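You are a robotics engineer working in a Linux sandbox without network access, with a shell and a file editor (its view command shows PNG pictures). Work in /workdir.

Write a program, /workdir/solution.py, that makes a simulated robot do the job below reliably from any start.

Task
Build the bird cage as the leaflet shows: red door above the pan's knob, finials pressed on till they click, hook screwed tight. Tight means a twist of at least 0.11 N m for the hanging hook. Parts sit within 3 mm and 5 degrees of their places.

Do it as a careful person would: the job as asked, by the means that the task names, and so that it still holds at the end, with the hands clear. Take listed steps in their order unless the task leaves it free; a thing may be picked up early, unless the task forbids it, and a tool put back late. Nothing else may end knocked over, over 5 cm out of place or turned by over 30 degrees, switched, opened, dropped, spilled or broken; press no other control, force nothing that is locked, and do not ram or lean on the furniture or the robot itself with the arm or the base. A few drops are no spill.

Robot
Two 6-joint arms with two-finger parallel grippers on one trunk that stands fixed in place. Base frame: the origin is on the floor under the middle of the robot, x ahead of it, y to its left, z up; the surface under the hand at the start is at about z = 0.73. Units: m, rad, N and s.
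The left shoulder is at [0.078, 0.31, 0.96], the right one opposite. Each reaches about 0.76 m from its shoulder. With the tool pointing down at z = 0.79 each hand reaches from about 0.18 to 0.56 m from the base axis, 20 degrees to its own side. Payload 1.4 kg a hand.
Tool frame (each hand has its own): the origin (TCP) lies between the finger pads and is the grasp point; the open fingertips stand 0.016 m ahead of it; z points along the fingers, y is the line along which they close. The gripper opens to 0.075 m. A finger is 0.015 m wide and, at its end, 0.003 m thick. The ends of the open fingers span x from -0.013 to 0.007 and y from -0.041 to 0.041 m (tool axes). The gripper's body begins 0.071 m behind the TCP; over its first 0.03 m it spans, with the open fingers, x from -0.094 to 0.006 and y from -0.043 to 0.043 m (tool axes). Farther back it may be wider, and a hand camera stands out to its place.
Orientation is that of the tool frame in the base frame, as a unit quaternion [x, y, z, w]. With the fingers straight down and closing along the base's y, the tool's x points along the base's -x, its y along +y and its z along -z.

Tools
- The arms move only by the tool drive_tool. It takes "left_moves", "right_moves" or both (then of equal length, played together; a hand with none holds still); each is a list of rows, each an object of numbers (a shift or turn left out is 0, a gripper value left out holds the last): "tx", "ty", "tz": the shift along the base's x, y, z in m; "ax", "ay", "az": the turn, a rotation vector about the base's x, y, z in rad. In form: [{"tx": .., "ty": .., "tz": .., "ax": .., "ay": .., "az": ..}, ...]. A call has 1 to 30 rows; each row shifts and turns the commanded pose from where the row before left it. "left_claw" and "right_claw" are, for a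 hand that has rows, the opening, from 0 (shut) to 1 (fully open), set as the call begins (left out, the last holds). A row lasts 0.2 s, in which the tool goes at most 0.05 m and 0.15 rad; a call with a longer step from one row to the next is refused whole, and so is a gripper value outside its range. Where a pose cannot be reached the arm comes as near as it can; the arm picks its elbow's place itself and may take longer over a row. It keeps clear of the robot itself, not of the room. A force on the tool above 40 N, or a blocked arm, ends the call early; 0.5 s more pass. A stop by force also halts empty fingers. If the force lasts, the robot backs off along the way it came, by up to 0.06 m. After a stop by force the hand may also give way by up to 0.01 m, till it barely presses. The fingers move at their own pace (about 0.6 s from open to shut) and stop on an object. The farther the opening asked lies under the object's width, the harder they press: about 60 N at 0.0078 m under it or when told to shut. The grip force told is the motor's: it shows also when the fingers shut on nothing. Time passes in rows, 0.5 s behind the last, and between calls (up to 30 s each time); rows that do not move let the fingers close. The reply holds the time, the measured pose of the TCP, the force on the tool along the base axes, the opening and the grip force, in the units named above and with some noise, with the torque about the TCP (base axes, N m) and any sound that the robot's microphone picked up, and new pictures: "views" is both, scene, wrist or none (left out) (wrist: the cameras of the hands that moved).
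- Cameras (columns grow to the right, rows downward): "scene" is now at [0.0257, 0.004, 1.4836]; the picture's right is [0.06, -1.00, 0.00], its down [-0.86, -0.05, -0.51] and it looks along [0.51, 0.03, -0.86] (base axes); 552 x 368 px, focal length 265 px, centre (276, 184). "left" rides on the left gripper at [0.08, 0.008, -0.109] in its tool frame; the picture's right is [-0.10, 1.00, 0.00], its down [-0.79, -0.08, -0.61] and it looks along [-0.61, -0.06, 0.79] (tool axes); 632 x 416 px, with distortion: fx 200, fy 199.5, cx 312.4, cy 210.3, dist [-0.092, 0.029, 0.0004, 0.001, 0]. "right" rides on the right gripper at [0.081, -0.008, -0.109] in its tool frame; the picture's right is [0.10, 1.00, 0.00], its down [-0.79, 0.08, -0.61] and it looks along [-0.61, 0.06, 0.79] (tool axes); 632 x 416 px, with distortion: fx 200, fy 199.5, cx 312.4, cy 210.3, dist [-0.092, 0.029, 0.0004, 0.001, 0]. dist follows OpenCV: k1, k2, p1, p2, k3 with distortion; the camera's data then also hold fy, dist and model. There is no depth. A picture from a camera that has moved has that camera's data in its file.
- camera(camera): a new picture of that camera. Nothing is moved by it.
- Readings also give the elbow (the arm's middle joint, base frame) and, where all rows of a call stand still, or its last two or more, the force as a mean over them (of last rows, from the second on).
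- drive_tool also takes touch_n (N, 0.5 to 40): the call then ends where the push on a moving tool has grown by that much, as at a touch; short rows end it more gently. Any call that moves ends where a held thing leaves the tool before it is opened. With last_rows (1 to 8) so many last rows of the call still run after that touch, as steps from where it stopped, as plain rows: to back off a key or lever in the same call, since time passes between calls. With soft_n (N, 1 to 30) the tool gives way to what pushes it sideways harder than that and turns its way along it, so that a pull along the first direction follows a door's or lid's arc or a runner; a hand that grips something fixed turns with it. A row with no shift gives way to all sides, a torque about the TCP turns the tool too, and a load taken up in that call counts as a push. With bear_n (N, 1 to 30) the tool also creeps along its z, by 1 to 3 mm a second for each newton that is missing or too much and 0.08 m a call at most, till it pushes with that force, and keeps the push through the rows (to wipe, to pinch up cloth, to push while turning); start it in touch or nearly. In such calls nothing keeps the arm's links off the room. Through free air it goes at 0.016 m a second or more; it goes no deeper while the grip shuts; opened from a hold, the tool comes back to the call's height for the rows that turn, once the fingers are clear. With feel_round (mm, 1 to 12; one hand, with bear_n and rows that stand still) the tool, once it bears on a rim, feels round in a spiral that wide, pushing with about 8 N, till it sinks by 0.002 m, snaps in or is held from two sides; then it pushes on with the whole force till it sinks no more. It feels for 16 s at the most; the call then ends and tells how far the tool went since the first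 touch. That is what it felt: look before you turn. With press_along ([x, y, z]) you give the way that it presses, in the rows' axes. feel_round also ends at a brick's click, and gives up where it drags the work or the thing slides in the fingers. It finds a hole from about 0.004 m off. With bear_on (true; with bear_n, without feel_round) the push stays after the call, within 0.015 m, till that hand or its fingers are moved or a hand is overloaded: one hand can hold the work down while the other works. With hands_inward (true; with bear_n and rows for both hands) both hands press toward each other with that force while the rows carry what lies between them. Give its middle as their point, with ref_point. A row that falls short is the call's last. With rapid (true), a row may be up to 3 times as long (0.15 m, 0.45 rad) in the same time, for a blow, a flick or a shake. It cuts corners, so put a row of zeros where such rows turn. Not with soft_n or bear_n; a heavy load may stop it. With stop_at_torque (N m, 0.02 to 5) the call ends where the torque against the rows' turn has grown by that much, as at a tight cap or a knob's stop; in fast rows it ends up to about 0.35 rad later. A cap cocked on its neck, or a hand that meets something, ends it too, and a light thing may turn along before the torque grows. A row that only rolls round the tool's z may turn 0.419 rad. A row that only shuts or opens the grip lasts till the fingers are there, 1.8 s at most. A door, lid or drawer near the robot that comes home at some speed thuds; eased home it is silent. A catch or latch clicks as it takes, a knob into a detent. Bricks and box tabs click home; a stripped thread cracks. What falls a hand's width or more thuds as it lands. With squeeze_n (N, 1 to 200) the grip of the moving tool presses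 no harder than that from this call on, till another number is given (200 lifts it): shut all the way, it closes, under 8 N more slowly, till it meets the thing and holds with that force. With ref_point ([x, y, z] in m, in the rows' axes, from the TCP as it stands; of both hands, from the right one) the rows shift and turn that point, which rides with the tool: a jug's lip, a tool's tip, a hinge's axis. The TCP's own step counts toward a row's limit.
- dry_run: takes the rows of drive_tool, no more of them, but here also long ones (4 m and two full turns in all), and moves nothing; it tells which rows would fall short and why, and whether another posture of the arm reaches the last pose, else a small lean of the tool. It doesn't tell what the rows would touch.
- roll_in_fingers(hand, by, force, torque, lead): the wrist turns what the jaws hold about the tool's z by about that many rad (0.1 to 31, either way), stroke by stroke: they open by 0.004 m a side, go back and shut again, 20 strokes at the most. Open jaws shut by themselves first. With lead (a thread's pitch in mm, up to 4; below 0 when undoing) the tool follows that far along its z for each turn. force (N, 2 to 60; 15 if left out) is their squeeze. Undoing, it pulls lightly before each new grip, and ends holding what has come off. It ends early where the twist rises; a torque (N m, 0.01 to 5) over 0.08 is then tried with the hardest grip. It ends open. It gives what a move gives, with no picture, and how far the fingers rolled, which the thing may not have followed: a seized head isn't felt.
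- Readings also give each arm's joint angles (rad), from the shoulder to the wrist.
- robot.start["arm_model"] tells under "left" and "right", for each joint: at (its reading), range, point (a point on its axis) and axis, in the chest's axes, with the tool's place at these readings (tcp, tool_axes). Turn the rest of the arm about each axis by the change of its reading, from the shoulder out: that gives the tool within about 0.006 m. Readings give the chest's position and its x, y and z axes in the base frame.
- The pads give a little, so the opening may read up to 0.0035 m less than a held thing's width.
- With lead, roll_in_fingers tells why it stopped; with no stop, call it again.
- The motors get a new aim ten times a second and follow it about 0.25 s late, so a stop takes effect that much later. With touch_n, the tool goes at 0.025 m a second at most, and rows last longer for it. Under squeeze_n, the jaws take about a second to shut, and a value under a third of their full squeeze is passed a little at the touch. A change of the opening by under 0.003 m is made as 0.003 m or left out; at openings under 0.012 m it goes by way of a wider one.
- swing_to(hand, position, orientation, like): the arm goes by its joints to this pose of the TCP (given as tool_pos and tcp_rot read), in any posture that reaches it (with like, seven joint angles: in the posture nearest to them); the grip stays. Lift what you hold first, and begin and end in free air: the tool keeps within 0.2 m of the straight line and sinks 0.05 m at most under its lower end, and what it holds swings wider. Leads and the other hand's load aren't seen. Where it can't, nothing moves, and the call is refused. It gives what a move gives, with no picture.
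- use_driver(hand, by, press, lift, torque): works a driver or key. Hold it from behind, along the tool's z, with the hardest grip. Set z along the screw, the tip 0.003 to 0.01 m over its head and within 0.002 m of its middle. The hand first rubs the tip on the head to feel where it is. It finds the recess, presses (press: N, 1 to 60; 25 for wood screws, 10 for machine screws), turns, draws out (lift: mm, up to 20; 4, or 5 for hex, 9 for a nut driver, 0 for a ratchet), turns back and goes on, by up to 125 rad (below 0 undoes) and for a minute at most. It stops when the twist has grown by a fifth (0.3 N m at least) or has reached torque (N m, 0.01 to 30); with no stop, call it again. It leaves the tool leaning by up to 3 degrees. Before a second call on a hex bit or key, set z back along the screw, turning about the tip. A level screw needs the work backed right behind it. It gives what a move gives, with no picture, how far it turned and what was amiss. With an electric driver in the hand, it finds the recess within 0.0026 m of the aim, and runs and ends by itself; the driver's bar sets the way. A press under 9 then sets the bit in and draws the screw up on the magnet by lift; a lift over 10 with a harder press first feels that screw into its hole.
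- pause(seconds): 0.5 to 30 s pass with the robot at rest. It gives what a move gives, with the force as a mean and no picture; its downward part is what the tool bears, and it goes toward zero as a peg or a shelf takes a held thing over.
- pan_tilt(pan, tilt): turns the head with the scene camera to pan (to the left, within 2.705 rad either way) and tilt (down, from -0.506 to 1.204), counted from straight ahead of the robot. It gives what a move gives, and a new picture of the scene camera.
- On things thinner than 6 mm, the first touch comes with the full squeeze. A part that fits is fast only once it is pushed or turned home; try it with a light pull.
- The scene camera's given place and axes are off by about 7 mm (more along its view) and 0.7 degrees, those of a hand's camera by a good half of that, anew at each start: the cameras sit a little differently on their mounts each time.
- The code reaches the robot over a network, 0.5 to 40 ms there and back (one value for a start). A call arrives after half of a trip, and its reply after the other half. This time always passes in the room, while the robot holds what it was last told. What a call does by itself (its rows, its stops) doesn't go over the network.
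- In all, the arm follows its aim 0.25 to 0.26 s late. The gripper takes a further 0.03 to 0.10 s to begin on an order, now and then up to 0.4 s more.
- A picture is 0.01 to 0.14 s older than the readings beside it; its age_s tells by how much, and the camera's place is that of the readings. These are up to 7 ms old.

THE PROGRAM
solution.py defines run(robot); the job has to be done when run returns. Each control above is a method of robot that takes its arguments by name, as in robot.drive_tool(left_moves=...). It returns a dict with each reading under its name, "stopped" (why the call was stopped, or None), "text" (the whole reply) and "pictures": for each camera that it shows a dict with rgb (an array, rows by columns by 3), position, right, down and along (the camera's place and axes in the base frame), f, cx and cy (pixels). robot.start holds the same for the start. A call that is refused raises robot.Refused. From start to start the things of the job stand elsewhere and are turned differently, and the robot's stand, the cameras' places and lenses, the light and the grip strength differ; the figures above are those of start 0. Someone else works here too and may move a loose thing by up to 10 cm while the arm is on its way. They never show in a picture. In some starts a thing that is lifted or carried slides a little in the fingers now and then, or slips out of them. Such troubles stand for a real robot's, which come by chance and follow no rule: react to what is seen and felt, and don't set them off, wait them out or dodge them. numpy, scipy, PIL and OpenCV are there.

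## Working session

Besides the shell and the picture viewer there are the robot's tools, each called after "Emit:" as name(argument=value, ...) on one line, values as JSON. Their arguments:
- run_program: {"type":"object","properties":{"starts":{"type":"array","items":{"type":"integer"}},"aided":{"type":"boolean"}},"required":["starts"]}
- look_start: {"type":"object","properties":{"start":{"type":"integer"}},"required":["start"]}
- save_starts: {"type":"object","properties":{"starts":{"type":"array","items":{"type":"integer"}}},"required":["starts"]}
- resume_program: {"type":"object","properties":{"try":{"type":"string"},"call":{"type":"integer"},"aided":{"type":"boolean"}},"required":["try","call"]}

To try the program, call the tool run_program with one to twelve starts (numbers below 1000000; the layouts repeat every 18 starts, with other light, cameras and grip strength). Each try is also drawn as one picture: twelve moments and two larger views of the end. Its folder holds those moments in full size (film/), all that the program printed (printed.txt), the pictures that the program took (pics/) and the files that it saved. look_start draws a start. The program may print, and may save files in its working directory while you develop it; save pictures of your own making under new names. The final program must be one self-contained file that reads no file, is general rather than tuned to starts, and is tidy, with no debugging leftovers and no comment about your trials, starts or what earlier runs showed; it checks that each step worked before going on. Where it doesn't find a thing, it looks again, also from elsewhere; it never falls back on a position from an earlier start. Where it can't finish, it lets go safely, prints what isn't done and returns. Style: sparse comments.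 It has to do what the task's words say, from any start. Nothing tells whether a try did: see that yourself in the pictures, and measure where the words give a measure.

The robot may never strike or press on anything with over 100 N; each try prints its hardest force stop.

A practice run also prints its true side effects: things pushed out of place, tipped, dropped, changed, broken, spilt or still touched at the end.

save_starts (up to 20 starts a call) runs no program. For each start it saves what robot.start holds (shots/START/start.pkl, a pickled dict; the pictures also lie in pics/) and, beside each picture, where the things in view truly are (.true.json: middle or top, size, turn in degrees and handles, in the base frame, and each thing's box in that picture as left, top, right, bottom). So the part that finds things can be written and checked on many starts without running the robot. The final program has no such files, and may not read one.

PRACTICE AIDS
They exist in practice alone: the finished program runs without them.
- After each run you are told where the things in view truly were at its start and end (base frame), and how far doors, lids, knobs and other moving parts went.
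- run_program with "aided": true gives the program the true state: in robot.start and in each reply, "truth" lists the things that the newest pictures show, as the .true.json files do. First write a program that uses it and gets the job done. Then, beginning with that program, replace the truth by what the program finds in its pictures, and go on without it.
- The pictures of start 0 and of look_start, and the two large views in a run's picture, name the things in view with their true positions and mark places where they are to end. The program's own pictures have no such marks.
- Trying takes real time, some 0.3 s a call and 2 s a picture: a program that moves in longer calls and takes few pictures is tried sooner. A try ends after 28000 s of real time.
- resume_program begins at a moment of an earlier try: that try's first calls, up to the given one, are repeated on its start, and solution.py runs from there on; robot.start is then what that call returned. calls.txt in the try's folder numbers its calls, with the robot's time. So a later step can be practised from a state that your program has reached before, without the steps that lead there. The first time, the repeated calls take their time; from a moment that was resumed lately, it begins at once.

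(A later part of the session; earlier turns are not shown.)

```bash
cd /workdir && cat src/a_geo.py src/b_parts.py src/d_arm.py
```

```text
import re
from collections import Counter
from contextlib import suppress
from functools import cache, partial
from itertools import product

import cv2
import numpy as np
from scipy.ndimage import gaussian_filter1d
from scipy.sparse import coo_matrix
from scipy.sparse.csgraph import dijkstra
from scipy.spatial.distance import cdist
from scipy.spatial.transform import Rotation

MM = 0.001
EYE = np.eye(4)
UP = np.array([0.0, 0.0, 1.0])
DOWN = np.diag([-1.0, 1.0, -1.0])


# ---------------------------------------------------------------- rigid motions

def rot(v):
    return cv2.Rodrigues(np.asarray(v, float))[0]


def rotvec(R):
    return Rotation.from_matrix(R).as_rotvec()


def rx(deg):
    return rot([np.radians(deg), 0, 0])


def ry(deg):
    return rot([0, np.radians(deg), 0])


def rz(deg):
    return rot([0, 0, np.radians(deg)])


def pose(R=None, p=(0, 0, 0)):
    M = np.eye(4)
    if R is not None:
        M[:3, :3] = R
    M[:3, 3] = p
    return M


def shift(x, y, z):
    return pose(None, (x, y, z))


def moved(T, offset):
    T = np.array(T)
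    T[..., :3, 3] += offset
    return T


def inv(M):
    return pose(M[:3, :3].T, -M[:3, :3].T @ M[:3, 3])


def apply(M, P):
    return np.asarray(P, float) @ np.swapaxes(M[..., :3, :3], -1, -2) + M[..., :3, 3]


def twist(v):
    return pose(rot(v[3:]), v[:3])


def untwist(M):
    return np.r_[M[:3, 3], rotvec(M[:3, :3])]


def skew(v):
    return np.array([[0, -v[2], v[1]], [v[2], 0, -v[0]], [-v[1], v[0], 0]])


def adjoint(M):
    A = np.zeros((6, 6))
    A[:3, :3] = A[3:, 3:] = M[:3, :3]
    A[:3, 3:] = skew(M[:3, 3]) @ M[:3, :3]
    return A


def unit(v):
    v = np.asarray(v, float)
    return v / np.maximum(np.linalg.norm(v, axis=-1, keepdims=True), 1e-12)


def yaw_of(M):
    return np.degrees(np.arctan2(M[1, 0], M[0, 0]))


def tilt_of(M):
    return np.degrees(np.arccos(np.clip(M[2, 2], -1, 1)))


def wrap(deg, period=360):
    return (deg + period / 2) % period - period / 2


def between(A, B, t):
    return pose(rot(t * rotvec(B[:3, :3] @ A[:3, :3].T)) @ A[:3, :3], A[:3, 3] + t * (B[:3, 3] - A[:3, 3]))


# ---------------------------------------------------------------- meshes (built in mm)

ANY, WOOD, CANE, BRASS, IVORY, CHINA, STEEL, SLATE, BLACK, RED, BLUE, BEECH = range(12)


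def loft(rings, stuff, closed=True):
    """Quads between counter-clockwise rings of points, listed from the bottom up."""
    rings = np.asarray(rings, float)
    stuffs = np.broadcast_to(stuff, len(rings) - 1)
    n = rings.shape[1]
    faces = [([a[i], a[(i + 1) % n], b[(i + 1) % n], b[i]], s)
             for a, b, s in zip(rings, rings[1:], stuffs) for i in range(n)]
    if closed:
        for ring, s in ((rings[0][::-1], stuffs[0]), (rings[-1], stuffs[-1])):
            faces += [([ring[0], ring[i], ring[i + 1], ring[min(i + 2, n - 1)]], s) for i in range(1, n - 1, 2)]
    return [faces]


def rect(x0, x1, y0, y1, z):
    (x0, x1), (y0, y1) = sorted((x0, x1)), sorted((y0, y1))
    return [(x0, y0, z), (x1, y0, z), (x1, y1, z), (x0, y1, z)]


def box(x0, x1, y0, y1, z0, z1, stuff):
    return loft([rect(x0, x1, y0, y1, z0), rect(x0, x1, y0, y1, z1)], stuff)


def lathe(profile, stuff, at=(0, 0), n=20, closed=True):
    a = (np.arange(n) + 0.5) * 2 * np.pi / n
    return loft([np.c_[at[0] + r * np.cos(a), at[1] + r * np.sin(a), np.full(n, z)] for r, z in profile], stuff, closed)


def placed(solids, R=None, p=(0, 0, 0)):
    M = pose(R, p)
    return [[(apply(M, quad), s) for quad, s in faces] for faces in solids]


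def rod(a, b, r, stuff, n=6):
    d = np.subtract(b, a, dtype=float)
    R = Rotation.align_vectors([d], [UP])[0].as_matrix()
    return placed(lathe([(r, 0), (r, np.linalg.norm(d))], stuff, n=n), R, a)


class Mesh:
    """Quads for ray casting and their edges. Edges of 'plain' solids only hide things."""

    def __init__(self, solids, plain=()):
        quads, stuffs, edges, sides = [], [], [], []
        for k, faces in enumerate(list(solids) + list(plain)):
            seen = {}
            for quad, stuff in faces:
                keys = [tuple(np.round(v, 4) + 0.0) for v in quad]
                for i in range(4):
                    a, b = keys[i], keys[(i + 1) % 4]
                    if a != b and k < len(solids):
                        if (b, a) in seen:
                            edges.append((quad[i], quad[(i + 1) % 4]))
                            sides.append((seen[b, a], len(quads)))
                        seen[a, b] = len(quads)
                quads.append(quad)
                stuffs.append(stuff)
        self.quads = np.array(quads) * MM
        self.stuff = np.array(stuffs)
        q = self.quads
        cross = np.cross(q[:, 2] - q[:, 0], q[:, 3] - q[:, 1])
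        self.area = np.linalg.norm(cross, axis=1) / 2
        self.normals = unit(cross)
        self.edges = np.array(edges).reshape(-1, 2, 3) * MM
        self.sides = np.array(sides, int).reshape(-1, 2)
        a, b = self.sides.T
        self.sharp = ((self.normals[a] * self.normals[b]).sum(1) < 0.45) | (self.stuff[a] != self.stuff[b])
        self.low, self.high = q.min((0, 1)), q.max((0, 1))
        self.corners = np.array([[x, y, z] for x in (self.low[0], self.high[0])
                                 for y in (self.low[1], self.high[1]) for z in (self.low[2], self.high[2])])


# ---------------------------------------------------------------- the kit (mm)

SIGNS = (-1, 1)
QUARTERS = np.array([(a, b, 0) for a in SIGNS for b in SIGNS])


class Kind:
    """Shape of a part. Blocks (x0, x1, y0, y1, z0, z1, corner radius) stand in for it in clearance checks."""

    def __init__(self, name, solids, blocks, turns, plain=(), mass=0.03):
        self.name, self.turns, self.mass = name, turns, mass
        self.mesh = Mesh(solids, plain)
        blocks = np.array([tuple(b) + (0,) * (7 - len(b)) for b in blocks], float) * MM
        self.centres = (blocks[:, 0:6:2] + blocks[:, 1:6:2]) / 2
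        self.halves = np.abs(blocks[:, 0:6:2] - blocks[:, 1:6:2]) / 2
        self.radii = blocks[:, 6]
        self.low, self.high = (self.centres - self.halves).min(0), (self.centres + self.halves).max(0)
        points = []
        for centre, half, radius in zip(self.centres, self.halves, self.radii):
            grid = np.stack(np.meshgrid(*(np.linspace(-h, h, 2 + int(h / 0.009)) for h in half)), -1).reshape(-1, 3)
            grid = grid[(np.abs(grid) > half - 1e-6).any(1)]
            if radius:
                grid[:, :2] = unit(grid[:, :2]) * np.minimum(np.linalg.norm(grid[:, :2], axis=1, keepdims=True), radius)
            points.append(centre + grid)
        self.points = np.concatenate(points)

    def distance(self, P):
        d = np.abs(P[:, None] - self.centres) - self.halves
        flat = np.linalg.norm(np.maximum(d[..., :2] + self.radii[:, None], 0), axis=2) - self.radii
        return np.hypot(np.maximum(flat, 0), np.maximum(d[..., 2], 0)).min(1)

    def symmetries(self):
        return [pose(rz(a)) for a in np.arange(0, 360, 360 / (self.turns or 24))]


def boxes(blocks, stuff):
    return [solid for b in blocks for solid in box(*b, stuff)]


def drum(r, z0, z1, x=0):
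    return x - r, x + r, -r, r, z0, z1, r


def make_base():
    floor, back, beam = (-103, 103, -83, 83, 0, 7.2), (-77, 77, 59, 83, 7.2, 45.8), (-77, 77, -83, -59, 27.2, 45.8)
    sides = [(s * 77, s * 103, -83, 83, 7.2, 45.8) for s in SIGNS]
    ledges = [(s * 71.4, s * 77, -59, 59, 28.8, 37) for s in SIGNS]
    walls = [(s * a, s * b, -83, 83, 7.2, 45.8) for s in SIGNS for a, b in ((77, 83.8), (96.2, 103))]
    walls += [(s * 83.8, s * 96.2, a, b, 7.2, 45.8) for s in SIGNS for a, b in ((-83, -76.2), (-63.8, 63.8), (76.2, 83))]
    return Kind('base', boxes([floor, back, beam] + walls + ledges, WOOD), [floor, back, beam] + sides + ledges, 1, mass=0.5)


def make_pan():
    board, knob = (-85, 85, -75.3, -70.8, 0, 17.6), (-10.2, 10.2, -93.5, -75.3, 2.8, 14.5)
    tray = loft([rect(-74, 74, -70.9, 69.2, 0), rect(-74, 74, -70.9, 69.2, 14.1),
                 rect(-73, 73, -70.85, 68.2, 14.1), rect(-73, 73, -70.85, 68.2, 1)], STEEL)
    walls = [(s * 73, s * 74, -71, 69, 0, 14) for s in SIGNS] + [(-74, 74, 68, 69, 0, 14), (-74, 74, -71, 69, 0, 1)]
    return Kind('pan', tray + box(*board, WOOD) + box(*knob, BRASS), walls + [board, knob], 1, mass=0.15)


def make_grate():
    solids = boxes([(-67.3, 67.3, 13.1 * i - 1.8, 13.1 * i + 1.8, 0.5, 4.6) for i in range(-3, 4)], CANE)
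    for s in SIGNS:
        solids += boxes([(s * 67.3, s * 76.2, -58.2, 58.2, 0, 5.5), (-67.3, 67.3, s * 50.5, s * 58.2, 0, 5.5)], CANE)
        solids += lathe([(20.7, 7), (20.7, 16), (16.8, 16), (16.8, 7)], WOOD, (40 * s, 0), closed=False)
    discs = [solid for s in SIGNS for solid in lathe([(20.5, 4.6), (20.5, 7)], CANE, (40 * s, 0))]
    return Kind('grate', solids, [(-76, 76, -58, 58, 0, 5.5)] + [drum(20.7, 5, 16, 40 * s) for s in SIGNS], 2, discs, 0.05)


def make_cup():
    profile = [(15.5, 0), (17.2, 20), (17.5, 24.3), (18, 30), (16.5, 30), (14, 2)]
    return Kind('cup', lathe(profile, [CHINA, BLUE, CHINA, CHINA, CHINA], n=24), [drum(18, 0, 30)], 0)


def make_post():
    solids = boxes([(-6, 6, -6, 6, 31.8, 171.3), (-5.9, 5.9, -5.9, 5.9, 0, 31.8)], WOOD)
    solids += boxes([(a * 3.8, a * 10.7, b * 3.8, b * 10.7, 31.8, 171.3) for a in SIGNS for b in SIGNS], WOOD)
    solids += lathe([(3.9, 171.3), (3.9, 188.8), (2, 193)], CANE, n=14)
    return Kind('post', solids, [(-10.7, 10.7, -10.7, 10.7, 32, 171), (-6, 6, -6, 6, 0, 32), drum(4, 171, 193)], 4, mass=0.04)


def make_panel(name, half, bars, pitch, extra=(), blocks=(), turns=2):
    frame = [(s * (half - 9.9), s * half, -2.9, 2.9, 0, 139) for s in SIGNS]
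    frame += [(9.9 - half, half - 9.9, -2.9, 2.9, a, b) for a, b in ((0, 14.3), (78.6, 86), (125.6, 139))]
    rods = [solid for i in range(bars) for solid in
            lathe([(1.6, 14.3), (1.6, 125.6)], CANE, ((i - (bars - 1) / 2) * pitch, 0), n=4)]
    return Kind(name, boxes(frame, CANE) + list(extra), [(-half, half, -2.9, 2.9, 0, 139)] + list(blocks), turns, rods, 0.04)


def make_short():
    cradles = [(x + a, x + b, 2.9, 14.7, z0, z1) for x in (-28, 28)
               for a, b, z0, z1 in ((-8.6, 8.6, 78.4, 86.4), (-8.6, -6, 86.4, 95.5), (6, 8.6, 86.4, 95.5))]
    return make_panel('short panel', 63.5, 8, 12, boxes(cradles, WOOD), cradles, 1)


def make_door():
    frame = [(s * 25, s * 30, -2.6, 2.6, 15, 72) for s in SIGNS] + [(-25, 25, -2.6, 2.6, a, a + 5) for a in (15, 67)]
    return make_panel('door panel', 83.5, 11, 12.3, boxes(frame, RED))


def make_roof():
    solids = box(-103, 103, -83, 83, 0, 8.2, WOOD) + loft([rect(-72.3, 72.3, -60, 60, 8.2), rect(-10, 10, -8, 8, 32.5)], CANE)
    solids += lathe([(13.9, 30), (13.9, 46.8)], WOOD) + lathe([(2.4, 46.8), (2.4, 57.5)], BRASS, n=10)
    for x in (-90, 90):
        for y in (-70, 70):
            solids += lathe([(4.6, 8.2), (4.6, 8.3)], ANY, (x, y), n=12)
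    steps = [(-x, x, -0.83 * x, 0.83 * x, 8, z) for x, z in ((62, 15), (45, 22), (28, 28))]
    return Kind('roof', solids, [(-103, 103, -83, 83, 0, 8.2), drum(13.9, 28, 46.8), drum(2.5, 47, 58)] + steps, 2, mass=0.2)


def make_hook():
    arc = [(13.8 * np.cos(a), 0, 42.1 + 13.8 * np.sin(a)) for a in np.radians(np.linspace(-50, 180, 9))]
    wire = [(0, 0, 19.6), (0, 0, 26.3)] + arc
    solids = placed(lathe([(12.7, 0), (12.7, 15), (3, 19.6)], BRASS, n=8), rz(22.5))
    solids += [solid for a, b in zip(wire, wire[1:]) for solid in rod(a, b, 2.1, BRASS)]
    return Kind('hook', solids, [drum(12, 0, 17), (-16, 16, -2, 2, 28, 58), drum(3, 17, 28)], 1)


def make_holder(name, blocks, turns=2):
    return Kind(name, boxes(blocks, SLATE), blocks, turns)


BASE, PAN, GRATE, CUP, POST, ROOF, HOOK = (make() for make in (make_base, make_pan, make_grate, make_cup, make_post, make_roof, make_hook))
SHORT, DOOR, LONG = make_short(), make_door(), make_panel('plain panel', 83.5, 11, 12.3)
PERCH = Kind('perch', placed(lathe([(4.9, -86), (4.9, 86)], BEECH, n=16), ry(90)), [(-86, 86, -4.9, 4.9, -4.9, 4.9)], 2)
FINIAL = Kind('finial', lathe([(8.9, 0), (8.9, 13.2), (4.2, 16.7), (8.3, 20.5), (6.3, 25.6), (3.7, 28.1), (1, 30)], IVORY, n=16),
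              [drum(8.9, 0, 30)], 0)
CAGE = make_holder('cage', [(-103, 103, -83, 83, 0, 207)])
BLOCK = make_holder('post block', [(-100.3, 100.3, -27, 27, 0, 37.4)])
STRIP = make_holder('strip', [(-110, 110, -24.8, 24.8, 0, 7)], 1)
REST = make_holder('perch rest', [(-59.4, 59.4, -32.2, 32.2, 0, 4.8)] + [
    (s * 54.8, s * 59.4, a, b, 4.8, 20.2) for s in SIGNS for a, b in ((-32.2, -25.5), (-14.5, 14.5), (25.5, 32.2))])
RACK = make_holder('rack', [(-85, 85, -100.4, 100.4, 0, 7.5)] + [
    (-85, 85, y + s * 3.9, y + s * 12.7, 7.5, 31) for y in 52.2 * np.arange(-1.5, 2) for s in SIGNS], 1)


def at(x, y, z, yaw=0):
    return pose(rz(yaw), np.multiply((x, y, z), MM))


def spread(x, y, z, roll, pitch, yaw):
    """Standard deviations given in mm and degrees."""
    return np.r_[np.multiply((x, y, z), MM), np.radians((roll, pitch, yaw))]


# What stands in each holder, and how loosely
CONTENTS = {
    BLOCK: [(POST, at(x, 0, 5.8), spread(0.7, 0.7, 0.4, 0.7, 0.7, 5)) for x in (-78, -26, 26, 78)],
    RACK: [(kind, at(0, 52.2 * (i - 1.5), 7.7), spread(3, 0.6, 0.3, 1.5, 0.2, 0.4)) for i, kind in enumerate((SHORT, SHORT, LONG, LONG))],
    REST: [(PERCH, at(0, y, 20.6), spread(3, 0.7, 0.5, 0.01, 0.3, 0.5)) for y in (-20, 20)],
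    STRIP: [(FINIAL, at(x, 0, 7), spread(3, 3, 0.3, 0.3, 0.3, 0.01)) for x in (-88, -46, -4, 38)]
    + [(HOOK, at(86, 0, 7, -90), spread(3, 3, 0.3, 0.3, 0.3, 15))],
}


# ---------------------------------------------------------------- the hand (tool frame, mm)

# Sections of a finger: z, from x, to x, thickness, share of that thickness at the back
FINGER_SECTIONS = ((-51.3, -47.6, 7.1, 23.3, 0.3), (-11.7, -26.8, 6.8, 7.3, 0.4), (12, -9.2, 7.5, 2.4, 0.7), (15.9, -4, 6.2, 2.5, 0.7))
FINGER_RINGS = np.array([[(a, 0.6, z), (b, 0.6, z), (b, 0.6 + t, z), (a, 0.6 + k * t, z)] for z, a, b, t, k in FINGER_SECTIONS])
OPEN_WIDTH = 0.075


def make_finger(side):
    rings = FINGER_RINGS if side > 0 else FINGER_RINGS[:, ::-1] * (1, -1, 1)
    triangles = [([q[0], q[i], q[i + 1], q[i + 1]], s) for q, s in loft(rings, BLACK)[0] for i in (1, 2)]
    return Mesh([triangles], box(-60, 13, 0, side * 25, -73, -49, BLACK))


FINGER_MESHES = [make_finger(s) for s in SIGNS]
PALM_MESH = Mesh([], boxes([(-94, 8, -46, 46, -84, -70), (-50, 12, -24, 24, -75, -57)], BLACK)
                 + lathe([(33, -200), (33, -80)], BLACK, (-44.5, 0), n=10))
LINK_MESH = Mesh([], lathe([(55, -40), (55, 290)], ANY, n=8))


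def hand_balls(width):
    """Centres and radii (m) of balls that cover the hand."""
    rings = [a + (b - a) * t for a, b, n in zip(FINGER_RINGS, FINGER_RINGS[1:], (3, 3, 1)) for t in np.arange(n) / n]
    rings += [FINGER_RINGS[-1], np.array([(-58, 0.6, -66), (13, 0.6, -66), (13, 24, -66), (-58, 18, -66)])]
    skin = [r[i] + (r[j] - r[i]) * t for r in rings for i, j in ((0, 1), (3, 2)) for t in np.linspace(0, 1, 2 + int((r[1, 0] - r[0, 0]) / 14))]
    skin = np.c_[np.array(skin) + (0, width / MM / 2, 0), np.zeros(len(skin))]
    balls = [(x, y, -80, 10) for x in np.linspace(-85, 0, 5) for y in np.linspace(-36, 36, 5)]
    balls += [(x, y, -68, 10) for x in (-42, -20, 2) for y in (-14, 14)]
    balls += [(-44.5, 0, z, 36) for z in (-112, -140, -168)]
    balls += [(84, 0, -114, 22)] + [(x, 0, -132 + 0.2 * x, 12) for x in (0, 20, 40, 60)]
    return np.r_[skin, skin * (1, -1, 1, 1), balls] * MM


# ---------------------------------------------------------------- arm kinematics

UPPER, FORE, WRIST, CRANK = 0.264, 0.2523, 0.0739, 0.24
WRIST_TO_TCP = np.array([0.0445, 0.0, 0.166])
JOINT_LOW = np.array([-1.7, -1.5, 0.37, -1.536, -1.4, -2.059])
JOINT_HIGH = np.array([1.7, 2.0, 2.85, 1.536, 1.4, 2.059])
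STIFFNESS = np.array([70.0, 70.0, 70.0, 11.0, 10.0, 9.0])


class Chain:
    """Joints: azimuth, shoulder, elbow, wrist pitch, wrist yaw, roll. Works on stacks of poses."""

    def __init__(self, start, side):
        points = np.array(start['arm_model'][side]['point'])
        self.foot = np.r_[points[0, :2], points[1, 2]] + start['chest position']
        self.sign = 1 if side == 'right' else -1

    def joints(self, reading):
        q, s = np.array(reading), self.sign
        return np.array([s * q[0], q[1], q[3], q[4], s * (np.pi / 2 - q[5]), s * q[6]])

    def frames(self, q):
        """Tool poses, and a point on each joint's axis with that axis."""
        a, shoulder, elbow, pitch, yaw, roll = np.moveaxis(np.asarray(q, float)[..., None], -2, 0)
        out = np.concatenate([np.cos(a), np.sin(a), 0 * a], -1)
        left = np.cross(UP, out)

        def lean(angle):
            return out * np.sin(angle) + UP * np.cos(angle)

        S = self.foot + 0.02 * out
        E = S + UPPER * lean(shoulder)
        P = E + FORE * lean(shoulder + elbow - CRANK)
        ahead, pivot = lean(shoulder + elbow + pitch), lean(shoulder + elbow + pitch + np.pi / 2)
        W = P + WRIST * ahead
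        z = ahead * np.cos(yaw) + left * np.sin(yaw)
        x = pivot * np.cos(roll) + np.cross(z, pivot) * np.sin(roll)
        T = np.zeros(z.shape[:-1] + (4, 4))
        T[..., :3, :3] = np.stack([x, np.cross(z, x), z], -1)
        T[..., :3, 3] = W + T[..., :3, :3] @ WRIST_TO_TCP
        T[..., 3, 3] = 1
        points = np.stack([self.foot + 0 * S, S, E, P, W, W], -2)
        return T, points, np.stack([UP + 0 * S, left, left, left, -pivot, z], -2)

    def tool(self, q):
        return self.frames(q)[0]

    def solve(self, T):
        """Joint angles for tool poses; NaN beyond the arm's length."""
        x, z = T[..., :3, 0], T[..., :3, 2]
        W = T[..., :3, 3] - T[..., :3, :3] @ WRIST_TO_TCP - self.foot
        a = np.arctan2(W[..., 1], W[..., 0])
        out = np.stack([np.cos(a), np.sin(a), 0 * a], -1)
        lean = np.arctan2((z * out).sum(-1), z[..., 2]) % (2 * np.pi)
        yaw = np.arcsin(np.clip((z * np.cross(UP, out)).sum(-1), -1, 1))
        pivot = out * np.cos(lean)[..., None] - UP * np.sin(lean)[..., None]
        roll = np.arctan2((np.cross(pivot, x) * z).sum(-1), (pivot * x).sum(-1))
        r, h = (W * out).sum(-1) - 0.02 - WRIST * np.sin(lean), W[..., 2] - WRIST * np.cos(lean)
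        c = (r * r + h * h - UPPER ** 2 - FORE ** 2) / (2 * UPPER * FORE)
        bend = np.where(np.abs(c) <= 1, np.arccos(np.clip(c, -1, 1)), np.nan)
        shoulder = np.arctan2(r, h) - np.arctan2(FORE * np.sin(bend), UPPER + FORE * np.cos(bend))
        return np.stack([a, shoulder, bend + CRANK, lean - shoulder - bend - CRANK, yaw, roll], -1)

    def jacobian(self, q):
        """Twist of the tool, in its own frame, per radian of each joint."""
        T, points, axes = self.frames(q)
        return np.r_[T[:3, :3].T @ np.cross(axes, T[:3, 3] - points).T, T[:3, :3].T @ axes.T]

    def torques(self, q, force, point=(0, 0, 0), moment=(0, 0, 0)):
        """Joint torques that make a point of the tool push with this force (base axes)."""
        T, points, axes = self.frames(q)
        return ((np.cross(apply(T, point)[..., None, :] - points, force) + moment) * axes).sum(-1)

    def gravity(self, q, load):
        """Rough torque on each joint from the links and from a load (kg) at the tool."""
        T, points, axes = self.frames(q)
        centres = np.array([points[1:3].mean(0), points[2:4].mean(0), points[3], apply(T, (-0.035, 0, -0.11)), T[:3, 3]])
        weights = np.outer([1.5, 1.0, 0.5, 0.9, load], -9.8 * UP)
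        borne = np.array([1, 2, 3, 5, 5]) >= np.arange(6)[:, None]
        return ((np.cross(centres - points[:, None], weights) * axes[:, None]).sum(2) * borne).sum(1)


def joint_room(q):
    """How far joint angles are from their limits (rad); -1 where there is no solution."""
    stretch = 0.43 * (q[..., 2] - CRANK) ** 2 - 0.005
    return np.nan_to_num(np.minimum(np.minimum(q - JOINT_LOW, JOINT_HIGH - q).min(-1), stretch), nan=-1.0)
```

```bash
cd /workdir && cat src/c_view.py src/f_find.py dev/harness.py dev/dry.py dev/fake.py
```

```text
# ---------------------------------------------------------------- pictures

# log(R/G), log(G/B), log brightness against the table: means, then spreads
COLOURS = {
    WOOD: (0.62, 0.36, -0.35, 0.16, 0.16, 0.60),
    CANE: (0.12, 0.66, 0.30, 0.09, 0.20, 0.60),
    BRASS: (0.20, 1.15, 0.00, 0.12, 0.50, 0.60),
    IVORY: (0.01, 0.10, 0.55, 0.05, 0.08, 0.35),
    CHINA: (-0.01, -0.03, 0.35, 0.05, 0.08, 0.40),
    STEEL: (-0.07, -0.08, 0.15, 0.06, 0.08, 0.55),
    SLATE: (0.02, 0.02, -0.60, 0.07, 0.08, 0.50),
    BLACK: (-0.02, -0.05, -1.00, 0.08, 0.10, 0.45),
    RED: (1.30, 0.05, -0.45, 0.40, 0.25, 0.50),
    BLUE: (-0.15, -0.45, -0.40, 0.15, 0.25, 0.45),
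    BEECH: (0.14, 0.28, 0.00, 0.06, 0.08, 0.55),
}
COLOUR_TABLE = np.array([(0, 0, 0, 9, 9, 9)] + [COLOURS[s] for s in sorted(COLOURS)], np.float32)


class Picture:
    def __init__(self, camera, data):
        self.camera = camera
        self.f = np.array([data['f'], data.get('fy', data['f'])], float)
        self.c = np.array([data['cx'], data['cy']]) - 0.5
        self.dist = np.asarray(data.get('dist', np.zeros(5)), float)
        axes = np.c_[data['right'], data['down'], data['along']]
        self.read = pose(Rotation.from_matrix(axes).as_matrix(), data['position'])
        rgb = data['rgb'].astype(np.float32)
        self.size = np.array(rgb.shape[1::-1])
        self.rgb = rgb / self.table_grey(rgb)

    @staticmethod
    def table_grey(rgb):
        px = cv2.blur(rgb, (5, 5))[::4, ::4].reshape(-1, 3) + 1
        tone = np.log(px[:, :2] / px[:, 1:])
        lit = (px.mean(1) > 60) & (px.max(1) < 235)
        centre = np.zeros(2)
        for reach in (0.25, 0.12, 0.08):
            grey = lit & (np.abs(tone - centre).max(1) < reach)
            if grey.sum() < 50:
                return np.full(3, 110, np.float32)
            centre = np.median(tone[grey], 0)
        return (np.exp([centre[0], 0, -centre[1]]) * np.median(px[grey, 1])).astype(np.float32)

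    def bend(self, xy):
        k1, k2, p1, p2, k3 = self.dist
        x, y = xy[..., 0], xy[..., 1]
        r2 = x * x + y * y
        g = 1 + r2 * (k1 + r2 * (k2 + r2 * k3))
        return np.stack([x * g + 2 * p1 * x * y + p2 * (r2 + 2 * x * x),
                         y * g + p1 * (r2 + 2 * y * y) + 2 * p2 * x * y], -1) * self.f + self.c

    def project(self, P):
        return self.bend(np.clip(P[..., :2] / np.maximum(P[..., 2:], 1e-4), -3, 3))

    def inside(self, uv, margin=2):
        return ((uv >= margin) & (uv <= self.size - 1 - margin)).all(-1)

    def sample(self, uv, image=None):
        image = self.rgb if image is None else image
        flat = uv.reshape(-1, 2).astype(np.float32)
        n = len(flat)
        grid = np.zeros((n // 1024 + 1, 1024, 2), np.float32)
        grid.reshape(-1, 2)[:n] = flat
        out = cv2.remap(image, grid, None, cv2.INTER_LINEAR, borderMode=cv2.BORDER_REPLICATE)
        return out.reshape((-1,) + image.shape[2:])[:n].reshape(uv.shape[:-1] + image.shape[2:])


def tones(rgb):
    c = np.log(np.maximum(rgb, 0) + 0.04)
    return np.stack([c[..., 0] - c[..., 1], c[..., 1] - c[..., 2], np.log(np.maximum(rgb.mean(-1), 0) + 0.04)], -1)


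def likeness(tone, stuff):
    """0 to 1: how well a colour suits a material."""
    t = COLOUR_TABLE[stuff]
    d2 = (((tone - t[..., :3]) / t[..., 3:]) ** 2).sum(-1)
    return 1 / (1 + (d2 / 7) ** 2)


def cast(xy, bodies):
    """First hit of each ray (x, y, 1) on bodies [(mesh, pose in the camera)]: depth, body, material, normal."""
    n = len(xy)
    depth, body, stuff, normal = np.full(n, 9.0), np.full(n, -1), np.zeros(n, int), np.zeros((n, 3))
    rays = np.c_[xy, np.ones(n)]
    for k, (mesh, M) in enumerate(bodies):
        c = apply(M, mesh.corners)
        if c[:, 2].max() < 0.005:
            continue
        near = np.arange(n)
        if c[:, 2].min() > 0.005:
            c = c[:, :2] / c[:, 2:]
            near = np.flatnonzero(((xy >= c.min(0)) & (xy <= c.max(0))).all(1))
        if not len(near):
            continue
        N = mesh.normals @ M[:3, :3].T
        Q = apply(M, mesh.quads)
        d = (N * Q[:, 0]).sum(1)
        front = np.flatnonzero(d < 0)
        if not len(front):
            continue
        walls = np.cross(np.roll(Q[front], -1, 1), Q[front]).transpose(1, 2, 0).astype(np.float32)
        for part in np.array_split(near, len(near) * len(front) // 400000 + 1):
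            r = rays[part].astype(np.float32)
            hit = r @ walls[0] >= 0
            for w in walls[1:]:
                hit &= r @ w >= 0
            i, f = np.nonzero(hit)
            i, f = part[i], front[f]
            t = d[f] / np.minimum((rays[i] * N[f]).sum(1), -1e-9)
            order = np.argsort(-t)
            order = order[t[order] < depth[i[order]]]
            i, f = i[order], f[order]
            depth[i], body[i], stuff[i], normal[i] = t[order], k, mesh.stuff[f], N[f]
    return depth, body, stuff, normal


class Outline:
    """Points along the visible edges of some bodies, and what the picture shows across each."""

    def __init__(self, pic, bodies, wanted, spacing=3.0):
        found = [self.sample_edges(pic, k, *bodies[k], spacing) for k in wanted]
        body, edge, along, P, D = (np.concatenate(a) for a in zip(*found))
        xy = P[:, :2] / P[:, 2:]
        tangent = unit(D[:, :2] - xy * D[:, 2:])
        across = tangent[:, ::-1] * (1, -1) / pic.f[0]
        n = len(P)
        steps = (-0.15, 0.15, -1.8, 1.8)
        depth, owner, stuff, normal = (a.reshape((4, n) + a.shape[1:]) for a in
                                       cast(np.concatenate([xy + s * across for s in steps]), bodies))
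        slack = 0.0004 + 0.008 * P[:, 2]
        own = (np.abs(depth[:2] - P[:, 2]) < slack) & (owner[:2] == body)
        shown = own.any(0) & (depth[:2].min(0) > P[:, 2] - slack)
        crease = (normal[0] * normal[1]).sum(1) < 0.8
        self.step = (stuff[0] != stuff[1])
        real = self.step | crease | (np.abs(depth[0] - depth[1]) > 0.004)
        alone = (stuff[0] == stuff[2]) & (stuff[1] == stuff[3])
        for a, b in ((0, 2), (1, 3)):
            alone &= self.step | ((normal[a] * normal[b]).sum(1) > 0.8)
        keep = shown & real & alone
        self.pic, self.step, self.usable = pic, self.step[keep], keep[keep]
        self.body, self.edge, self.along, self.P = body[keep], edge[keep], along[keep], P[keep]
        self.stuff = stuff[:2, keep]
        xy, tangent = xy[keep], tangent[keep]
        self.uv = pic.bend(xy)
        self.tangent = unit(pic.bend(xy + 1e-4 * tangent) - self.uv)
        self.normal = self.tangent[:, ::-1] * (1, -1)
        # pixels across the edge per metre that the point moves in the camera's frame
        g = np.stack([((pic.project(self.P + 1e-5 * e) - self.uv) * self.normal).sum(1) for e in np.eye(3)], 1) / 1e-5
        self.gain = np.c_[g, np.cross(self.P, g)]

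    @staticmethod
    def sample_edges(pic, k, mesh, M, spacing):
        eye = inv(M)[:3, 3]
        facing = ((eye - mesh.edges[:, :1]) * mesh.normals[mesh.sides]).sum(2) > 0
        index = np.flatnonzero(np.where(mesh.sharp, facing.any(1), facing[:, 0] != facing[:, 1]))
        E = apply(M, mesh.edges[index])
        far = np.linalg.norm(E, axis=2)
        angle = np.linalg.norm(E[:, 0] / far[:, :1] - E[:, 1] / far[:, 1:], axis=1)
        count = np.floor(angle * pic.f[0] / spacing + (index * 0.618) % 1).astype(int)
        row = np.repeat(np.arange(len(index)), count)
        s = (np.arange(len(row)) - np.repeat(np.cumsum(count) - count, count) + 0.5) / count[row]
        t = s * far[row, 0] / (s * far[row, 0] + (1 - s) * far[row, 1])
        D = E[row, 1] - E[row, 0]
        P = E[row, 0] + t[:, None] * D
        ok = (P[:, 2] > 0.015) & pic.inside(pic.project(P), 4)
        return np.full(ok.sum(), k), index[row][ok], t[ok], P[ok], D[ok]

    def scan(self, reach, keep=5):
        """Colour steps within reach pixels of each point: their offsets and how well they suit the model."""
        s = np.arange(-2 * int(reach + 4), 2 * int(reach + 4) + 1) / 2
        line = self.uv[:, None] + s[:, None] * self.normal[:, None]
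        colour = sum(self.pic.sample(line + t * self.tangent[:, None]) for t in (-1.2, 0, 1.2)) / 3
        slope = gaussian_filter1d(colour, 1.5, axis=1, order=1) * 2
        grey = slope.mean(2)
        power = np.sqrt(grey ** 2 + 4 * ((slope - grey[..., None]) ** 2).mean(2))
        mid, left, right = power[:, 5:-5], power[:, 4:-6], power[:, 6:-4]
        tone = tones(gaussian_filter1d(colour, 1.0, axis=1))
        before, after = tone[:, 1:-9], tone[:, 9:-1]
        a, b = self.stuff[0][:, None], self.stuff[1][:, None]
        fit = likeness(before, a) * likeness(after, b)
        for side, other, stuff, beyond in ((before, after, a, b), (after, before, b, a)):
            fit *= np.where(beyond == ANY, 1 - 0.8 * np.minimum(likeness(other, stuff) / likeness(side, stuff), 1), 1)
        contrast = mid / (colour[:, 5:-5].mean(2) + 0.25)
        score = fit * contrast ** 2 / (contrast ** 2 + 0.035 ** 2) * ((mid > left) & (mid >= right))
        score *= self.pic.inside(line[:, 5:-5]) & self.usable[:, None]
        offset = s[5:-5] + 0.25 * (right - left) / np.maximum(2 * mid - left - right, 1e-6)
        best = np.argsort(-score, 1)[:, :keep]
        self.score = np.take_along_axis(score, best, 1)
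        self.offset = np.where(self.score > 0, np.take_along_axis(offset, best, 1), 99)

    def pull(self, moved, sigma):
        """Soft matches for points that have moved by so many pixels: target offsets and weights."""
        sigma = np.broadcast_to(sigma, moved.shape)[:, None]
        w = self.score * np.exp(-0.5 * ((self.offset - moved[:, None]) / sigma) ** 2)
        total = w.sum(1)
        return (w * self.offset).sum(1) / np.maximum(total, 1e-9), total / (total + 0.15)

    def merit(self, moved, sigma):
        w = self.score * np.exp(-0.5 * ((self.offset - moved[..., None]) / sigma) ** 2)
        return np.log1p(w.max(-1) / 0.15)

    def agree(self, moved):
        w = self.score * np.exp(-0.5 * ((self.offset - moved[:, None]) / 1.0) ** 2)
        return np.minimum(w.max(1) / 0.4, 1)

    def settle(self, A, z, sigmas, noise=2.0):
        """Robust fit of whitened unknowns z, which move the points by A z pixels."""
        for sigma in sigmas:
            target, w = self.pull(A @ z, sigma)
            w = w / (noise * max(sigma, 1)) ** 2
            z = np.linalg.solve((A.T * w) @ A + np.eye(len(z)), (A.T * w) @ target)
        return z

    def search(self, A, tries=4000):
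        """Like settle, but from the best of many guesses drawn from the prior."""
        pick = np.random.default_rng(0).permutation(len(A))[:400]
        _, size, modes = np.linalg.svd(A[pick], full_matrices=False)
        spread = size / np.sqrt(len(pick))
        modes = modes[:max(1, min(8, (spread > 0.7).sum()))]
        sigma = float(np.clip(spread[0] / 5, 1.2, 3.5))
        grid = np.arange(-70, 71, dtype=float)
        table = self.merit(grid[:, None] + np.zeros(len(A)), sigma).T[pick].astype(np.float32)
        rng, B = np.random.default_rng(1), A[pick] @ modes.T
        Z = rng.normal(size=(tries, len(modes))) * 1.2
        Z[0] = 0
        for jitter in (0.35, 0.15, 0):
            cell = np.clip(np.rint(Z @ B.T).astype(int) + 70, 0, 140)
            value = table[np.arange(len(pick)), cell].sum(1) * 0.15 - 0.5 * (Z ** 2).sum(1)
            Z = Z[np.argsort(-value)[:60]]
            if jitter:
                Z = np.r_[Z, np.repeat(Z, 25, 0) + rng.normal(size=(25 * len(Z), len(modes))) * jitter]
        starts = [np.zeros(A.shape[1])] + [z @ modes for z in Z[:1]] + [z @ modes for z in Z[5::12]]
        ends = [self.settle(A, z, (sigma, sigma, 2, 1.5, 1.2)) for z in starts]
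        weight = 0.15 * len(pick) / len(A)
        return max(ends, key=lambda z: self.merit(A @ z, 1.2).sum() * weight - 0.5 * z @ z)


# ---------------------------------------------------------------- finding things on the table

class Pattern:
    """Coloured points on a thing and on what it holds, and points around it where its main colour must end."""

    def __init__(self, members):
        self.members = members
        self.kind = kind = members[0][0]
        rng = np.random.default_rng(0)
        corners = np.concatenate([apply(M, k.mesh.corners) for k, M in self.members])
        low, high = corners.min(0), corners.max(0)
        points, stuffs = [], []
        for azimuth in range(45, 360, 90):
            eye = pose(rz(azimuth) @ rx(170 if kind is RACK else 155)) @ shift(0, 0, -1)
            seen = apply(inv(eye), corners)
            seen = seen[:, :2] / seen[:, 2:]
            xy = rng.uniform(seen.min(0), seen.max(0), (1500, 2))
            depth, _, stuff, _ = cast(xy, [(k.mesh, inv(eye) @ M) for k, M in self.members])
            points.append(apply(eye, np.c_[xy, np.ones(len(xy))] * depth[:, None]))
            stuffs.append(stuff)
        points, stuffs = np.concatenate(points), np.concatenate(stuffs)
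        if kind in (CUP, RACK):
            stuffs[points[:, 2] < high[2] - (0.0005 if kind is CUP else 0.012)] = ANY
        present = [s for s in np.unique(stuffs) if s not in (ANY, SLATE) and (stuffs == s).sum() > 8]
        share = np.sqrt([(stuffs == s).sum() for s in present])
        pick = np.concatenate([rng.choice(np.flatnonzero(stuffs == s), int(n)) for s, n in zip(present, 100 * share / share.sum())])
        main = present[share.argmax()]
        own = points[stuffs == main]
        around = np.c_[rng.uniform(low[:2] - 0.03, high[:2] + 0.03, (2000, 2)), np.zeros(2000)]
        gap = cdist(around[:, :2], own[:1500, :2]).min(1)
        around = around[(gap > 0.008) & (gap < (0.04 if kind is RACK else 0.02))][:50]
        around[:, 2] = np.percentile(own[:, 2], 80)
        order = rng.permutation(len(pick) + len(around))
        self.points = np.r_[points[pick], around][order]
        self.stuff = np.r_[stuffs[pick], np.full(len(around), main)][order]
        self.outside = order >= len(pick)
        self.size = np.linalg.norm(high[:2] - low[:2]) / 2


class Finder:
    def __init__(self, world, pic):
        self.world, self.pic = world, pic
        self.view = inv(world.camera_pose(pic))
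        self.ground = world.table.pose
        scale = pic.f[0] / (1.15 * (world.camera_pose(pic)[2, 3] - TABLE_Z))
        tone = tones(cv2.GaussianBlur(pic.rgb, (0, 0), 0.7))
        light, chroma = np.ascontiguousarray(tone[..., 2]), tone[..., 0] + 1j * tone[..., 1]

        def bump(size):
            side = min(2 * int(size * scale / 2) + 3, 61)
            return cv2.morphologyEx(light, cv2.MORPH_TOPHAT, cv2.getStructuringElement(cv2.MORPH_ELLIPSE, (side, side)))

        grey = np.clip(2 - np.abs(chroma) / 0.15, 0, 1)
        self.maps = np.zeros((len(COLOUR_TABLE),) + light.shape, np.float32)
        for stuff in (WOOD, CANE, BRASS, BEECH):
            pure = complex(*COLOURS[stuff][:2])
            self.maps[stuff] = np.clip(np.abs(chroma) / abs(pure) / 0.4 - 0.3, 0, 1) * np.exp(-(np.angle(chroma / pure) / 0.45) ** 4)
        self.maps[CHINA] = grey * np.clip(bump(0.014) / 0.25 - 0.15, 0, 1)
        self.maps[IVORY] = grey * np.clip(bump(0.035) / 0.4 - 0.4, 0, 1)
        self.maps[STEEL] = grey * np.clip((-tone[..., 0] - tone[..., 1]) / 0.08, 0, 1)
        self.maps[:, [0, -1]] = self.maps[:, :, [0, -1]] = 0

    def hidden(self, bodies):
        mask = np.zeros(self.maps.shape[1:], np.uint8)
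        for mesh, M in bodies:
            quads = apply(self.view @ M, mesh.quads)
            for quad in np.rint(self.pic.project(quads[quads[..., 2].min(1) > 0.01])).astype(np.int32):
                cv2.fillConvexPoly(mask, quad, 1)
        return cv2.dilate(mask, np.ones((3, 3))) > 0

    def colour_score(self, pattern, places, count, maps):
        M = self.view @ self.ground
        P, stuff, outside = pattern.points[:count].astype(np.float32), pattern.stuff[:count], pattern.outside[:count]
        label = np.where(outside, -1, stuff)
        groups = (label[:, None] == np.unique(label)).astype(np.float32)
        scores = []
        for part in np.array_split(places.astype(np.float32), len(places) // 8000 + 1):
            c, s = np.cos(np.radians(part[:, 2:])), np.sin(np.radians(part[:, 2:]))
            Q = np.stack([part[:, :1] + c * P[:, 0] - s * P[:, 1], part[:, 1:2] + s * P[:, 0] + c * P[:, 1], P[:, 2] + 0 * c], -1)
            uv = np.clip(np.rint(self.pic.project(apply(M, Q))), 0, self.pic.size - 1).astype(int)
            value = np.where(outside, 1 - self.maps[stuff, uv[..., 1], uv[..., 0]], maps[stuff, uv[..., 1], uv[..., 0]])
            scores.append(np.exp(np.log(value @ (groups / groups.sum(0)) + 0.03) @ groups.mean(0)))
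        return np.concatenate(scores)

    def candidates(self, pattern, low, high, others, keep=10):
        """Best places by colour, within a rectangle and clear of the other things."""
        bodies = [(t.kind.mesh, t.pose) for t in others] + [b for arm in self.world.arms.values() for b in arm.bodies()]
        fine = np.where(self.hidden(bodies), np.minimum(self.maps, 0.15), self.maps)
        coarse = np.array([cv2.blur(cv2.dilate(m, np.ones((3, 3))), (3, 3)) for m in fine])
        step = np.clip(pattern.size / 7, 0.003, 0.011)
        grid = np.stack(np.meshgrid(np.arange(low[0], high[0], step), np.arange(low[1], high[1], step), [0]), -1).reshape(-1, 3)
        grid = grid[self.pic.inside(self.pic.project(apply(self.view @ self.ground, grid)))]
        for thing in others:
            local = apply(inv(thing.pose) @ self.ground, grid)[:, :2]
            grid = grid[~((local > thing.kind.low[:2] - 0.008) & (local < thing.kind.high[:2] + 0.008)).all(1)]
        if not len(grid):
            return []
        turns = pattern.kind.turns
        places = np.concatenate([grid + (0, 0, yaw) for yaw in (np.arange(0, 360 / turns, 10) if turns else [0])])
        places = places[np.argsort(-self.colour_score(pattern, places, 30, coarse))[:8000]]
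        rng, jitter = np.random.default_rng(0), np.array([step, step, 10 * (turns > 0)]) / 2
        for scale, count, maps in ((1, 800, coarse), (0.6, 400, fine), (0.3, 400, fine)):
            places = places[np.argsort(-self.colour_score(pattern, places, None, maps))]
            cells = np.unique(np.floor(places / (jitter * 2 + 1e-9)), axis=0, return_index=True)[1]
            places = places[np.sort(cells)[:count]]
            places = np.r_[places, np.repeat(places, 6, 0) + rng.normal(size=(6 * len(places), 3)) * jitter * scale]
        scores, found = self.colour_score(pattern, places, None, fine), []
        while len(found) < keep and scores.max() > 0.3:
            k = scores.argmax()
            found.append((scores[k], self.ground @ pose(rz(places[k, 2]), np.r_[places[k, :2], 0])))
            scores[(np.linalg.norm(places[:, :2] - places[k, :2], axis=1) < 0.015) & (np.abs(wrap(places[:, 2] - places[k, 2])) < 12)] = 0
        return found

    def edge_score(self, members, X, sd=spread(4, 4, 0.5, 0.2, 0.2, 3)):
        """Share of the edges that are found, after settling the pose on them."""
        share = 0.0
        for scale in (1, 0.4):
            o = Outline(self.pic, [(k.mesh, self.view @ X @ M) for k, M in members], range(len(members)), 2)
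            if len(o.uv) < 12:
                return 0.0, X
            A = o.gain @ adjoint(self.view @ X) * sd * scale
            o.scan(np.clip(3 * np.linalg.norm(A, axis=1).max(), 4, 30))
            z = o.search(A, 600)
            share, X = o.agree(A @ z).mean(), X @ twist(z * sd * scale)
        return share, X

    def find(self, pattern, low, high, others):
        """Score and pose of the likeliest place."""
        found = [(0.0, None, 0, 0)]
        for colour, X in self.candidates(pattern, low, high, others):
            edges, X = self.edge_score(pattern.members, X)
            found.append(((colour + edges) / 2, X, colour, edges))
        return max(found, key=lambda f: f[0])
"""Development wrapper: tracing, overlays, checkpoints."""
import sys,pickle,time,os,traceback,re
sys.path.insert(0,'/workdir/dev')
import core
from core import *
np.set_printoptions(suppress=True,linewidth=200,precision=1)
S=dict(n=0,pic=0,t0=time.time(),job=None,time=0)
def log(*a):
    with open('trace.txt','a') as f: print(f"[{S['n']}]",*a,file=f)
core.log=log
def mmdeg(v): return np.r_[v[:3]*1000,np.degrees(v[3:])]
core.mmdeg=mmdeg
def overlay(w,pic):
    raw=pic.raw; im=cv2.resize(raw[:,:,::-1],None,fx=2,fy=2,interpolation=cv2.INTER_CUBIC)
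    im=(255*(im/255.)**0.8).astype(np.uint8); o=w.outline(pic,4)
    if len(o.uv):
        o.scan(4); a=o.agree(np.zeros(len(o.uv)))
        for uv,g in zip(o.uv,a): cv2.circle(im,tuple(np.round(((uv+.5)*2-.5)*8).astype(int)),5,(0,255,0) if g>.5 else (255,0,255),-1,cv2.LINE_AA,3)
    return im if pic.camera=='scene' else im[::-1,::-1]
_pi=Picture.__init__
def pi(self,camera,data): _pi(self,camera,data); self.raw=data['rgb']; self.data={k:v for k,v in data.items()}
Picture.__init__=pi
_see=World.see
def see(self,pic,watch=()):
    before={t:t.local for t in self.things}; cam=self.camera_pose(pic)
    os.makedirs('ov',exist_ok=True)
    if S.get('keep'): pickle.dump((Dump.dumps((self,pic.camera,pic.data,watch))),open(f"ov/{S['n']}.pkl",'wb'))
    r=_see(self,pic,watch)
    e=mmdeg(untwist(inv(cam)@self.camera_pose(pic)))
    log('see',pic.camera,'inn %.1f %.2f'%(np.linalg.norm(e[:3]),np.linalg.norm(e[3:])),*[f"{t.kind.name}:{t.fit:.2f}/{t.points} {mmdeg(untwist(inv(before[t])@t.local))}" for t in watch])
    cv2.imwrite(f"ov/{S['n']}.jpg",overlay(self,pic),[1,88]); return r
World.see=see
_call=Rig.call
def call(self,name,**k):
    S['n']+=1; r=_call(self,name,**k); S['time']=r.get('time_s',S['time'])
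    if 'truth' in r: S['truth']=r['truth']
    if name!='camera':
        h='left' if 'left_moves' in k or k.get('hand')=='left' else 'right'
        extra=[l for l in r['text'].split('\n') if not re.match(r'(time_s|left_|right_|chest|head pan|(left|right) joints allow)',l)]
        log(name,h[0],len(k.get(h+'_moves',())),{a:(round(b,2) if isinstance(b,float) else b) for a,b in k.items() if 'moves' not in a and a!='views'} or '','t',S['time'],'F',r.get(h+'_force'),'w %.1f'%(1000*r.get(h+'_gripper_width',0)),*extra)
    return r
Rig.call=call
KINDS={k:v for k,v in vars(core).items() if isinstance(v,Kind)}
class Dump(pickle.Pickler):
    def persistent_id(self,o):
        if isinstance(o,Kind):
            for k,v in KINDS.items():
                if v is o: return k
        if isinstance(o,(Picture,)) or (S['job'] is not None and o is S['job'].rig.robot): return 'none'
    @staticmethod
    def dumps(o):
        import io; f=io.BytesIO(); Dump(f).dump(o); return f.getvalue()
class Load(pickle.Unpickler):
    def persistent_load(self,p): return KINDS.get(p)
    @staticmethod
    def loads(b):
        import io; return Load(io.BytesIO(b)).load()
def checkpoint(job,tag):
    os.makedirs('ck',exist_ok=True); rep=job.rig.reply; job.rig.reply=None; pat=job.patterns; job.patterns={}
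    open(f"ck/{S['n']}.pkl",'wb').write(Dump.dumps((job,S['n'],tag))); job.rig.reply=rep; job.patterns=pat
    log('== checkpoint',tag,'real %.0f'%(time.time()-S['t0']))
core.checkpoint=checkpoint
def fixup(job):
    for h in job.hands.values():
        if not hasattr(h,'goal'): h.goal,h.lead=h.arm.q.copy(),h.command-h.arm.q
        if not hasattr(h,'strain'): h.strain=np.zeros(6)
        if not hasattr(h,'held'): h.held=h.choice=None; h.grip_width=0
    for t in job.world.things:
        if not hasattr(t,'home'): t.home=None; t.astray=False
    if os.path.exists('/workdir/dev/fix.py'): exec(open('/workdir/dev/fix.py').read())
def begin(robot,resume=None):
    S['keep']=True
    if resume and robot.start.get('time_s',1)>0:
        job,S['n'],tag=Load.loads(open('/workdir/runs/%s/ck/%d.pkl'%resume,'rb').read()); job.rig.robot=robot; job.grips=make_grips(); fixup(job)
    else: job=Job(robot)
    S['job']=job; return job
"""Offline: run steps from a checkpoint against a kinematic stand-in (no pictures)."""
import sys,os; sys.path.insert(0,'/workdir/dev')
import build; open('/workdir/dev/core.py','w').write(build.source())
os.makedirs('/tmp/dry',exist_ok=True); os.chdir('/tmp/dry')
import harness; from harness import *
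def load(run,n):
    job,S['n'],tag=Load.loads(open(glob.glob(f'/workdir/runs/{run}*')[0]+f'/ck/{n}.pkl','rb').read()); job.grips=make_grips(); fixup(job); return job
import glob
core.log=lambda *a:print(*a) if not str(a[0]).startswith('  ') else None
core.checkpoint=lambda *a:None
def follow(self,Q,pauses=(),trust=1,push=None,width=None,**k):
    self.goal=np.array(Q[-1]); self.arm.q=self.goal.copy(); S['rows']=S.get('rows',0)+len(Q)
    if width is not None: self.arm.width=width
    self.rig.heard='heard: snap'
    return not('stop_at_torque' in k and JOB[0].one(HOOK).local[2,3]<.0475)
def drive(self,rows,width=None,**k):
    self.torque=np.array([0,0,.3]); self.rig.heard='heard: snap'
    if width is not None:
        self.arm.width=width
        if width==0:
            t=min(self.world.things,key=lambda t:(t.kind not in JOB[0].grips,t.kind.distance(apply(inv(t.pose),self.pose[None,:3,3]))[0]))
            self.arm.width=JOB[0].grips[t.kind].width
    return True
JOB=[None]
def look(self,*w):
    for t in self.world.things: t.fit,t.points=1,50
Hand.follow=follow; Hand.drive=drive; Hand.look=look
def go(job,stop=99):
    JOB[0]=job
    for k,(name,step) in enumerate(job.steps()):
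        if k<job.k or k>=stop: continue
        t=time.time(); S['rows']=0; step(); job.k=k+1; print('-- step',k,'%.1fs'%(time.time()-t),'rows',S['rows'])
if __name__=='__main__': go(load(sys.argv[1],int(sys.argv[2])))
"""Worlds for all layouts from the saved truth, for dry runs."""
import sys; sys.path.insert(0,'/workdir/dev')
from dry import *
import json
NAMES={'cage base':BASE,'sliding pan':PAN,'floor grate':GRATE,'cage roof':ROOF,'feed cup':CUP,'grooved post':POST,'door panel':DOOR,'plain long panel':LONG,'short panel':SHORT,'perch':PERCH}
class Fake:
    class Refused(Exception): pass
def make(s):
    r=Fake(); r.start=pickle.load(open(f'/workdir/shots/{s}/start.pkl','rb')); T={}
    for f in glob.glob(f'/workdir/shots/{s}/pics/*.true.json'):
        for t in json.load(open(f))['things']: T[t['name'],tuple(t['centre'])]=t
    job=Job(r); S['job']=job; w=job.world; P={}
    for t in T.values():
        k=NAMES.get(t['name'])
        if k: P.setdefault(k,[]).append(pose(rz(t['yaw']),(*t['centre'][:2],0)))
    def add(k,M):
        th=w.add(k,w.table,M,ON_TABLE)
        for m,X,sd in CONTENTS.get(k,()): w.add(m,th,X,sd)
    for k in (BASE,PAN,GRATE,ROOF,CUP):
        for M in P.get(k,()): add(k,M@shift(0,.0122*(k is PAN),0))
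    def mean(Ms): return np.mean([M[:3,3] for M in Ms],0)
    def axis(Ms): p=np.array([M[:2,3] for M in Ms]); d=p[p[:,1].argmax()]-p[p[:,1].argmin()]; return np.degrees(np.arctan2(d[1],d[0]))
    add(BLOCK,pose(rz(axis(P[POST])),mean(P[POST])))
    add(REST,pose(P[PERCH][0][:3,:3]@rz(90),mean(P[PERCH])))
    add(RACK,P[LONG][0]@at(0,-26.1,0)); w.of_kind(LONG)[1].kind=DOOR
    for c in ('right','scene'):
        if job.missing():
            see=World.see; World.see=lambda *a:None; ta=Job.tell_apart; Job.tell_apart=lambda *a:None
            job.discover(Picture(c,r.start['pictures'][c])); World.see=see; Job.tell_apart=ta
    note=[k.name for k in job.missing()]
    if STRIP in job.missing(): add(STRIP,pose(rz(10),job.one(ROOF).local[:3,3]+(-0.02,-0.2,0)))
    while CUP in job.missing(): add(CUP,pose(None,job.one(GRATE).local[:3,3]+(0.05*len(w.of_kind(CUP)),-0.2,0)))
    job.set_fences(); job.k=1; job.patterns={}; job.rig.reply=None
    for h in job.hands.values(): h.arm.q=PARKED[h.side].copy(); h.goal=h.arm.q.copy()
    os.makedirs('/workdir/runs/fake/ck',exist_ok=True); open(f'/workdir/runs/fake/ck/{s}.pkl','wb').write(Dump.dumps((job,0,'fake'))); return job,note
def plan(job,title):
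    im=np.full((330,620,3),255,np.uint8)
    for t in job.world.things:
        for c,h in zip(t.kind.centres,t.kind.halves):
            q=apply(t.pose,c+h*np.array([(1,1,0),(1,-1,0),(-1,-1,0),(-1,1,0)])); cv2.polylines(im,[np.int32(np.c_[340-500*q[:,1],400-500*q[:,0]])],True,(0,0,200) if t.kind in(BASE,PAN) else (90,90,90),1)
    cv2.putText(im,str(title),(5,20),0,.7,(0,0,0),2); return im
if __name__=='__main__':
    ims=[]
    for s in range(18):
        job,note=make(s); print(s,note,round(job.front,3)); ims.append(plan(job,s))
    cv2.imwrite('/workdir/v/a.png',np.vstack([np.hstack(ims[i:i+3]) for i in range(0,18,3)]))
```

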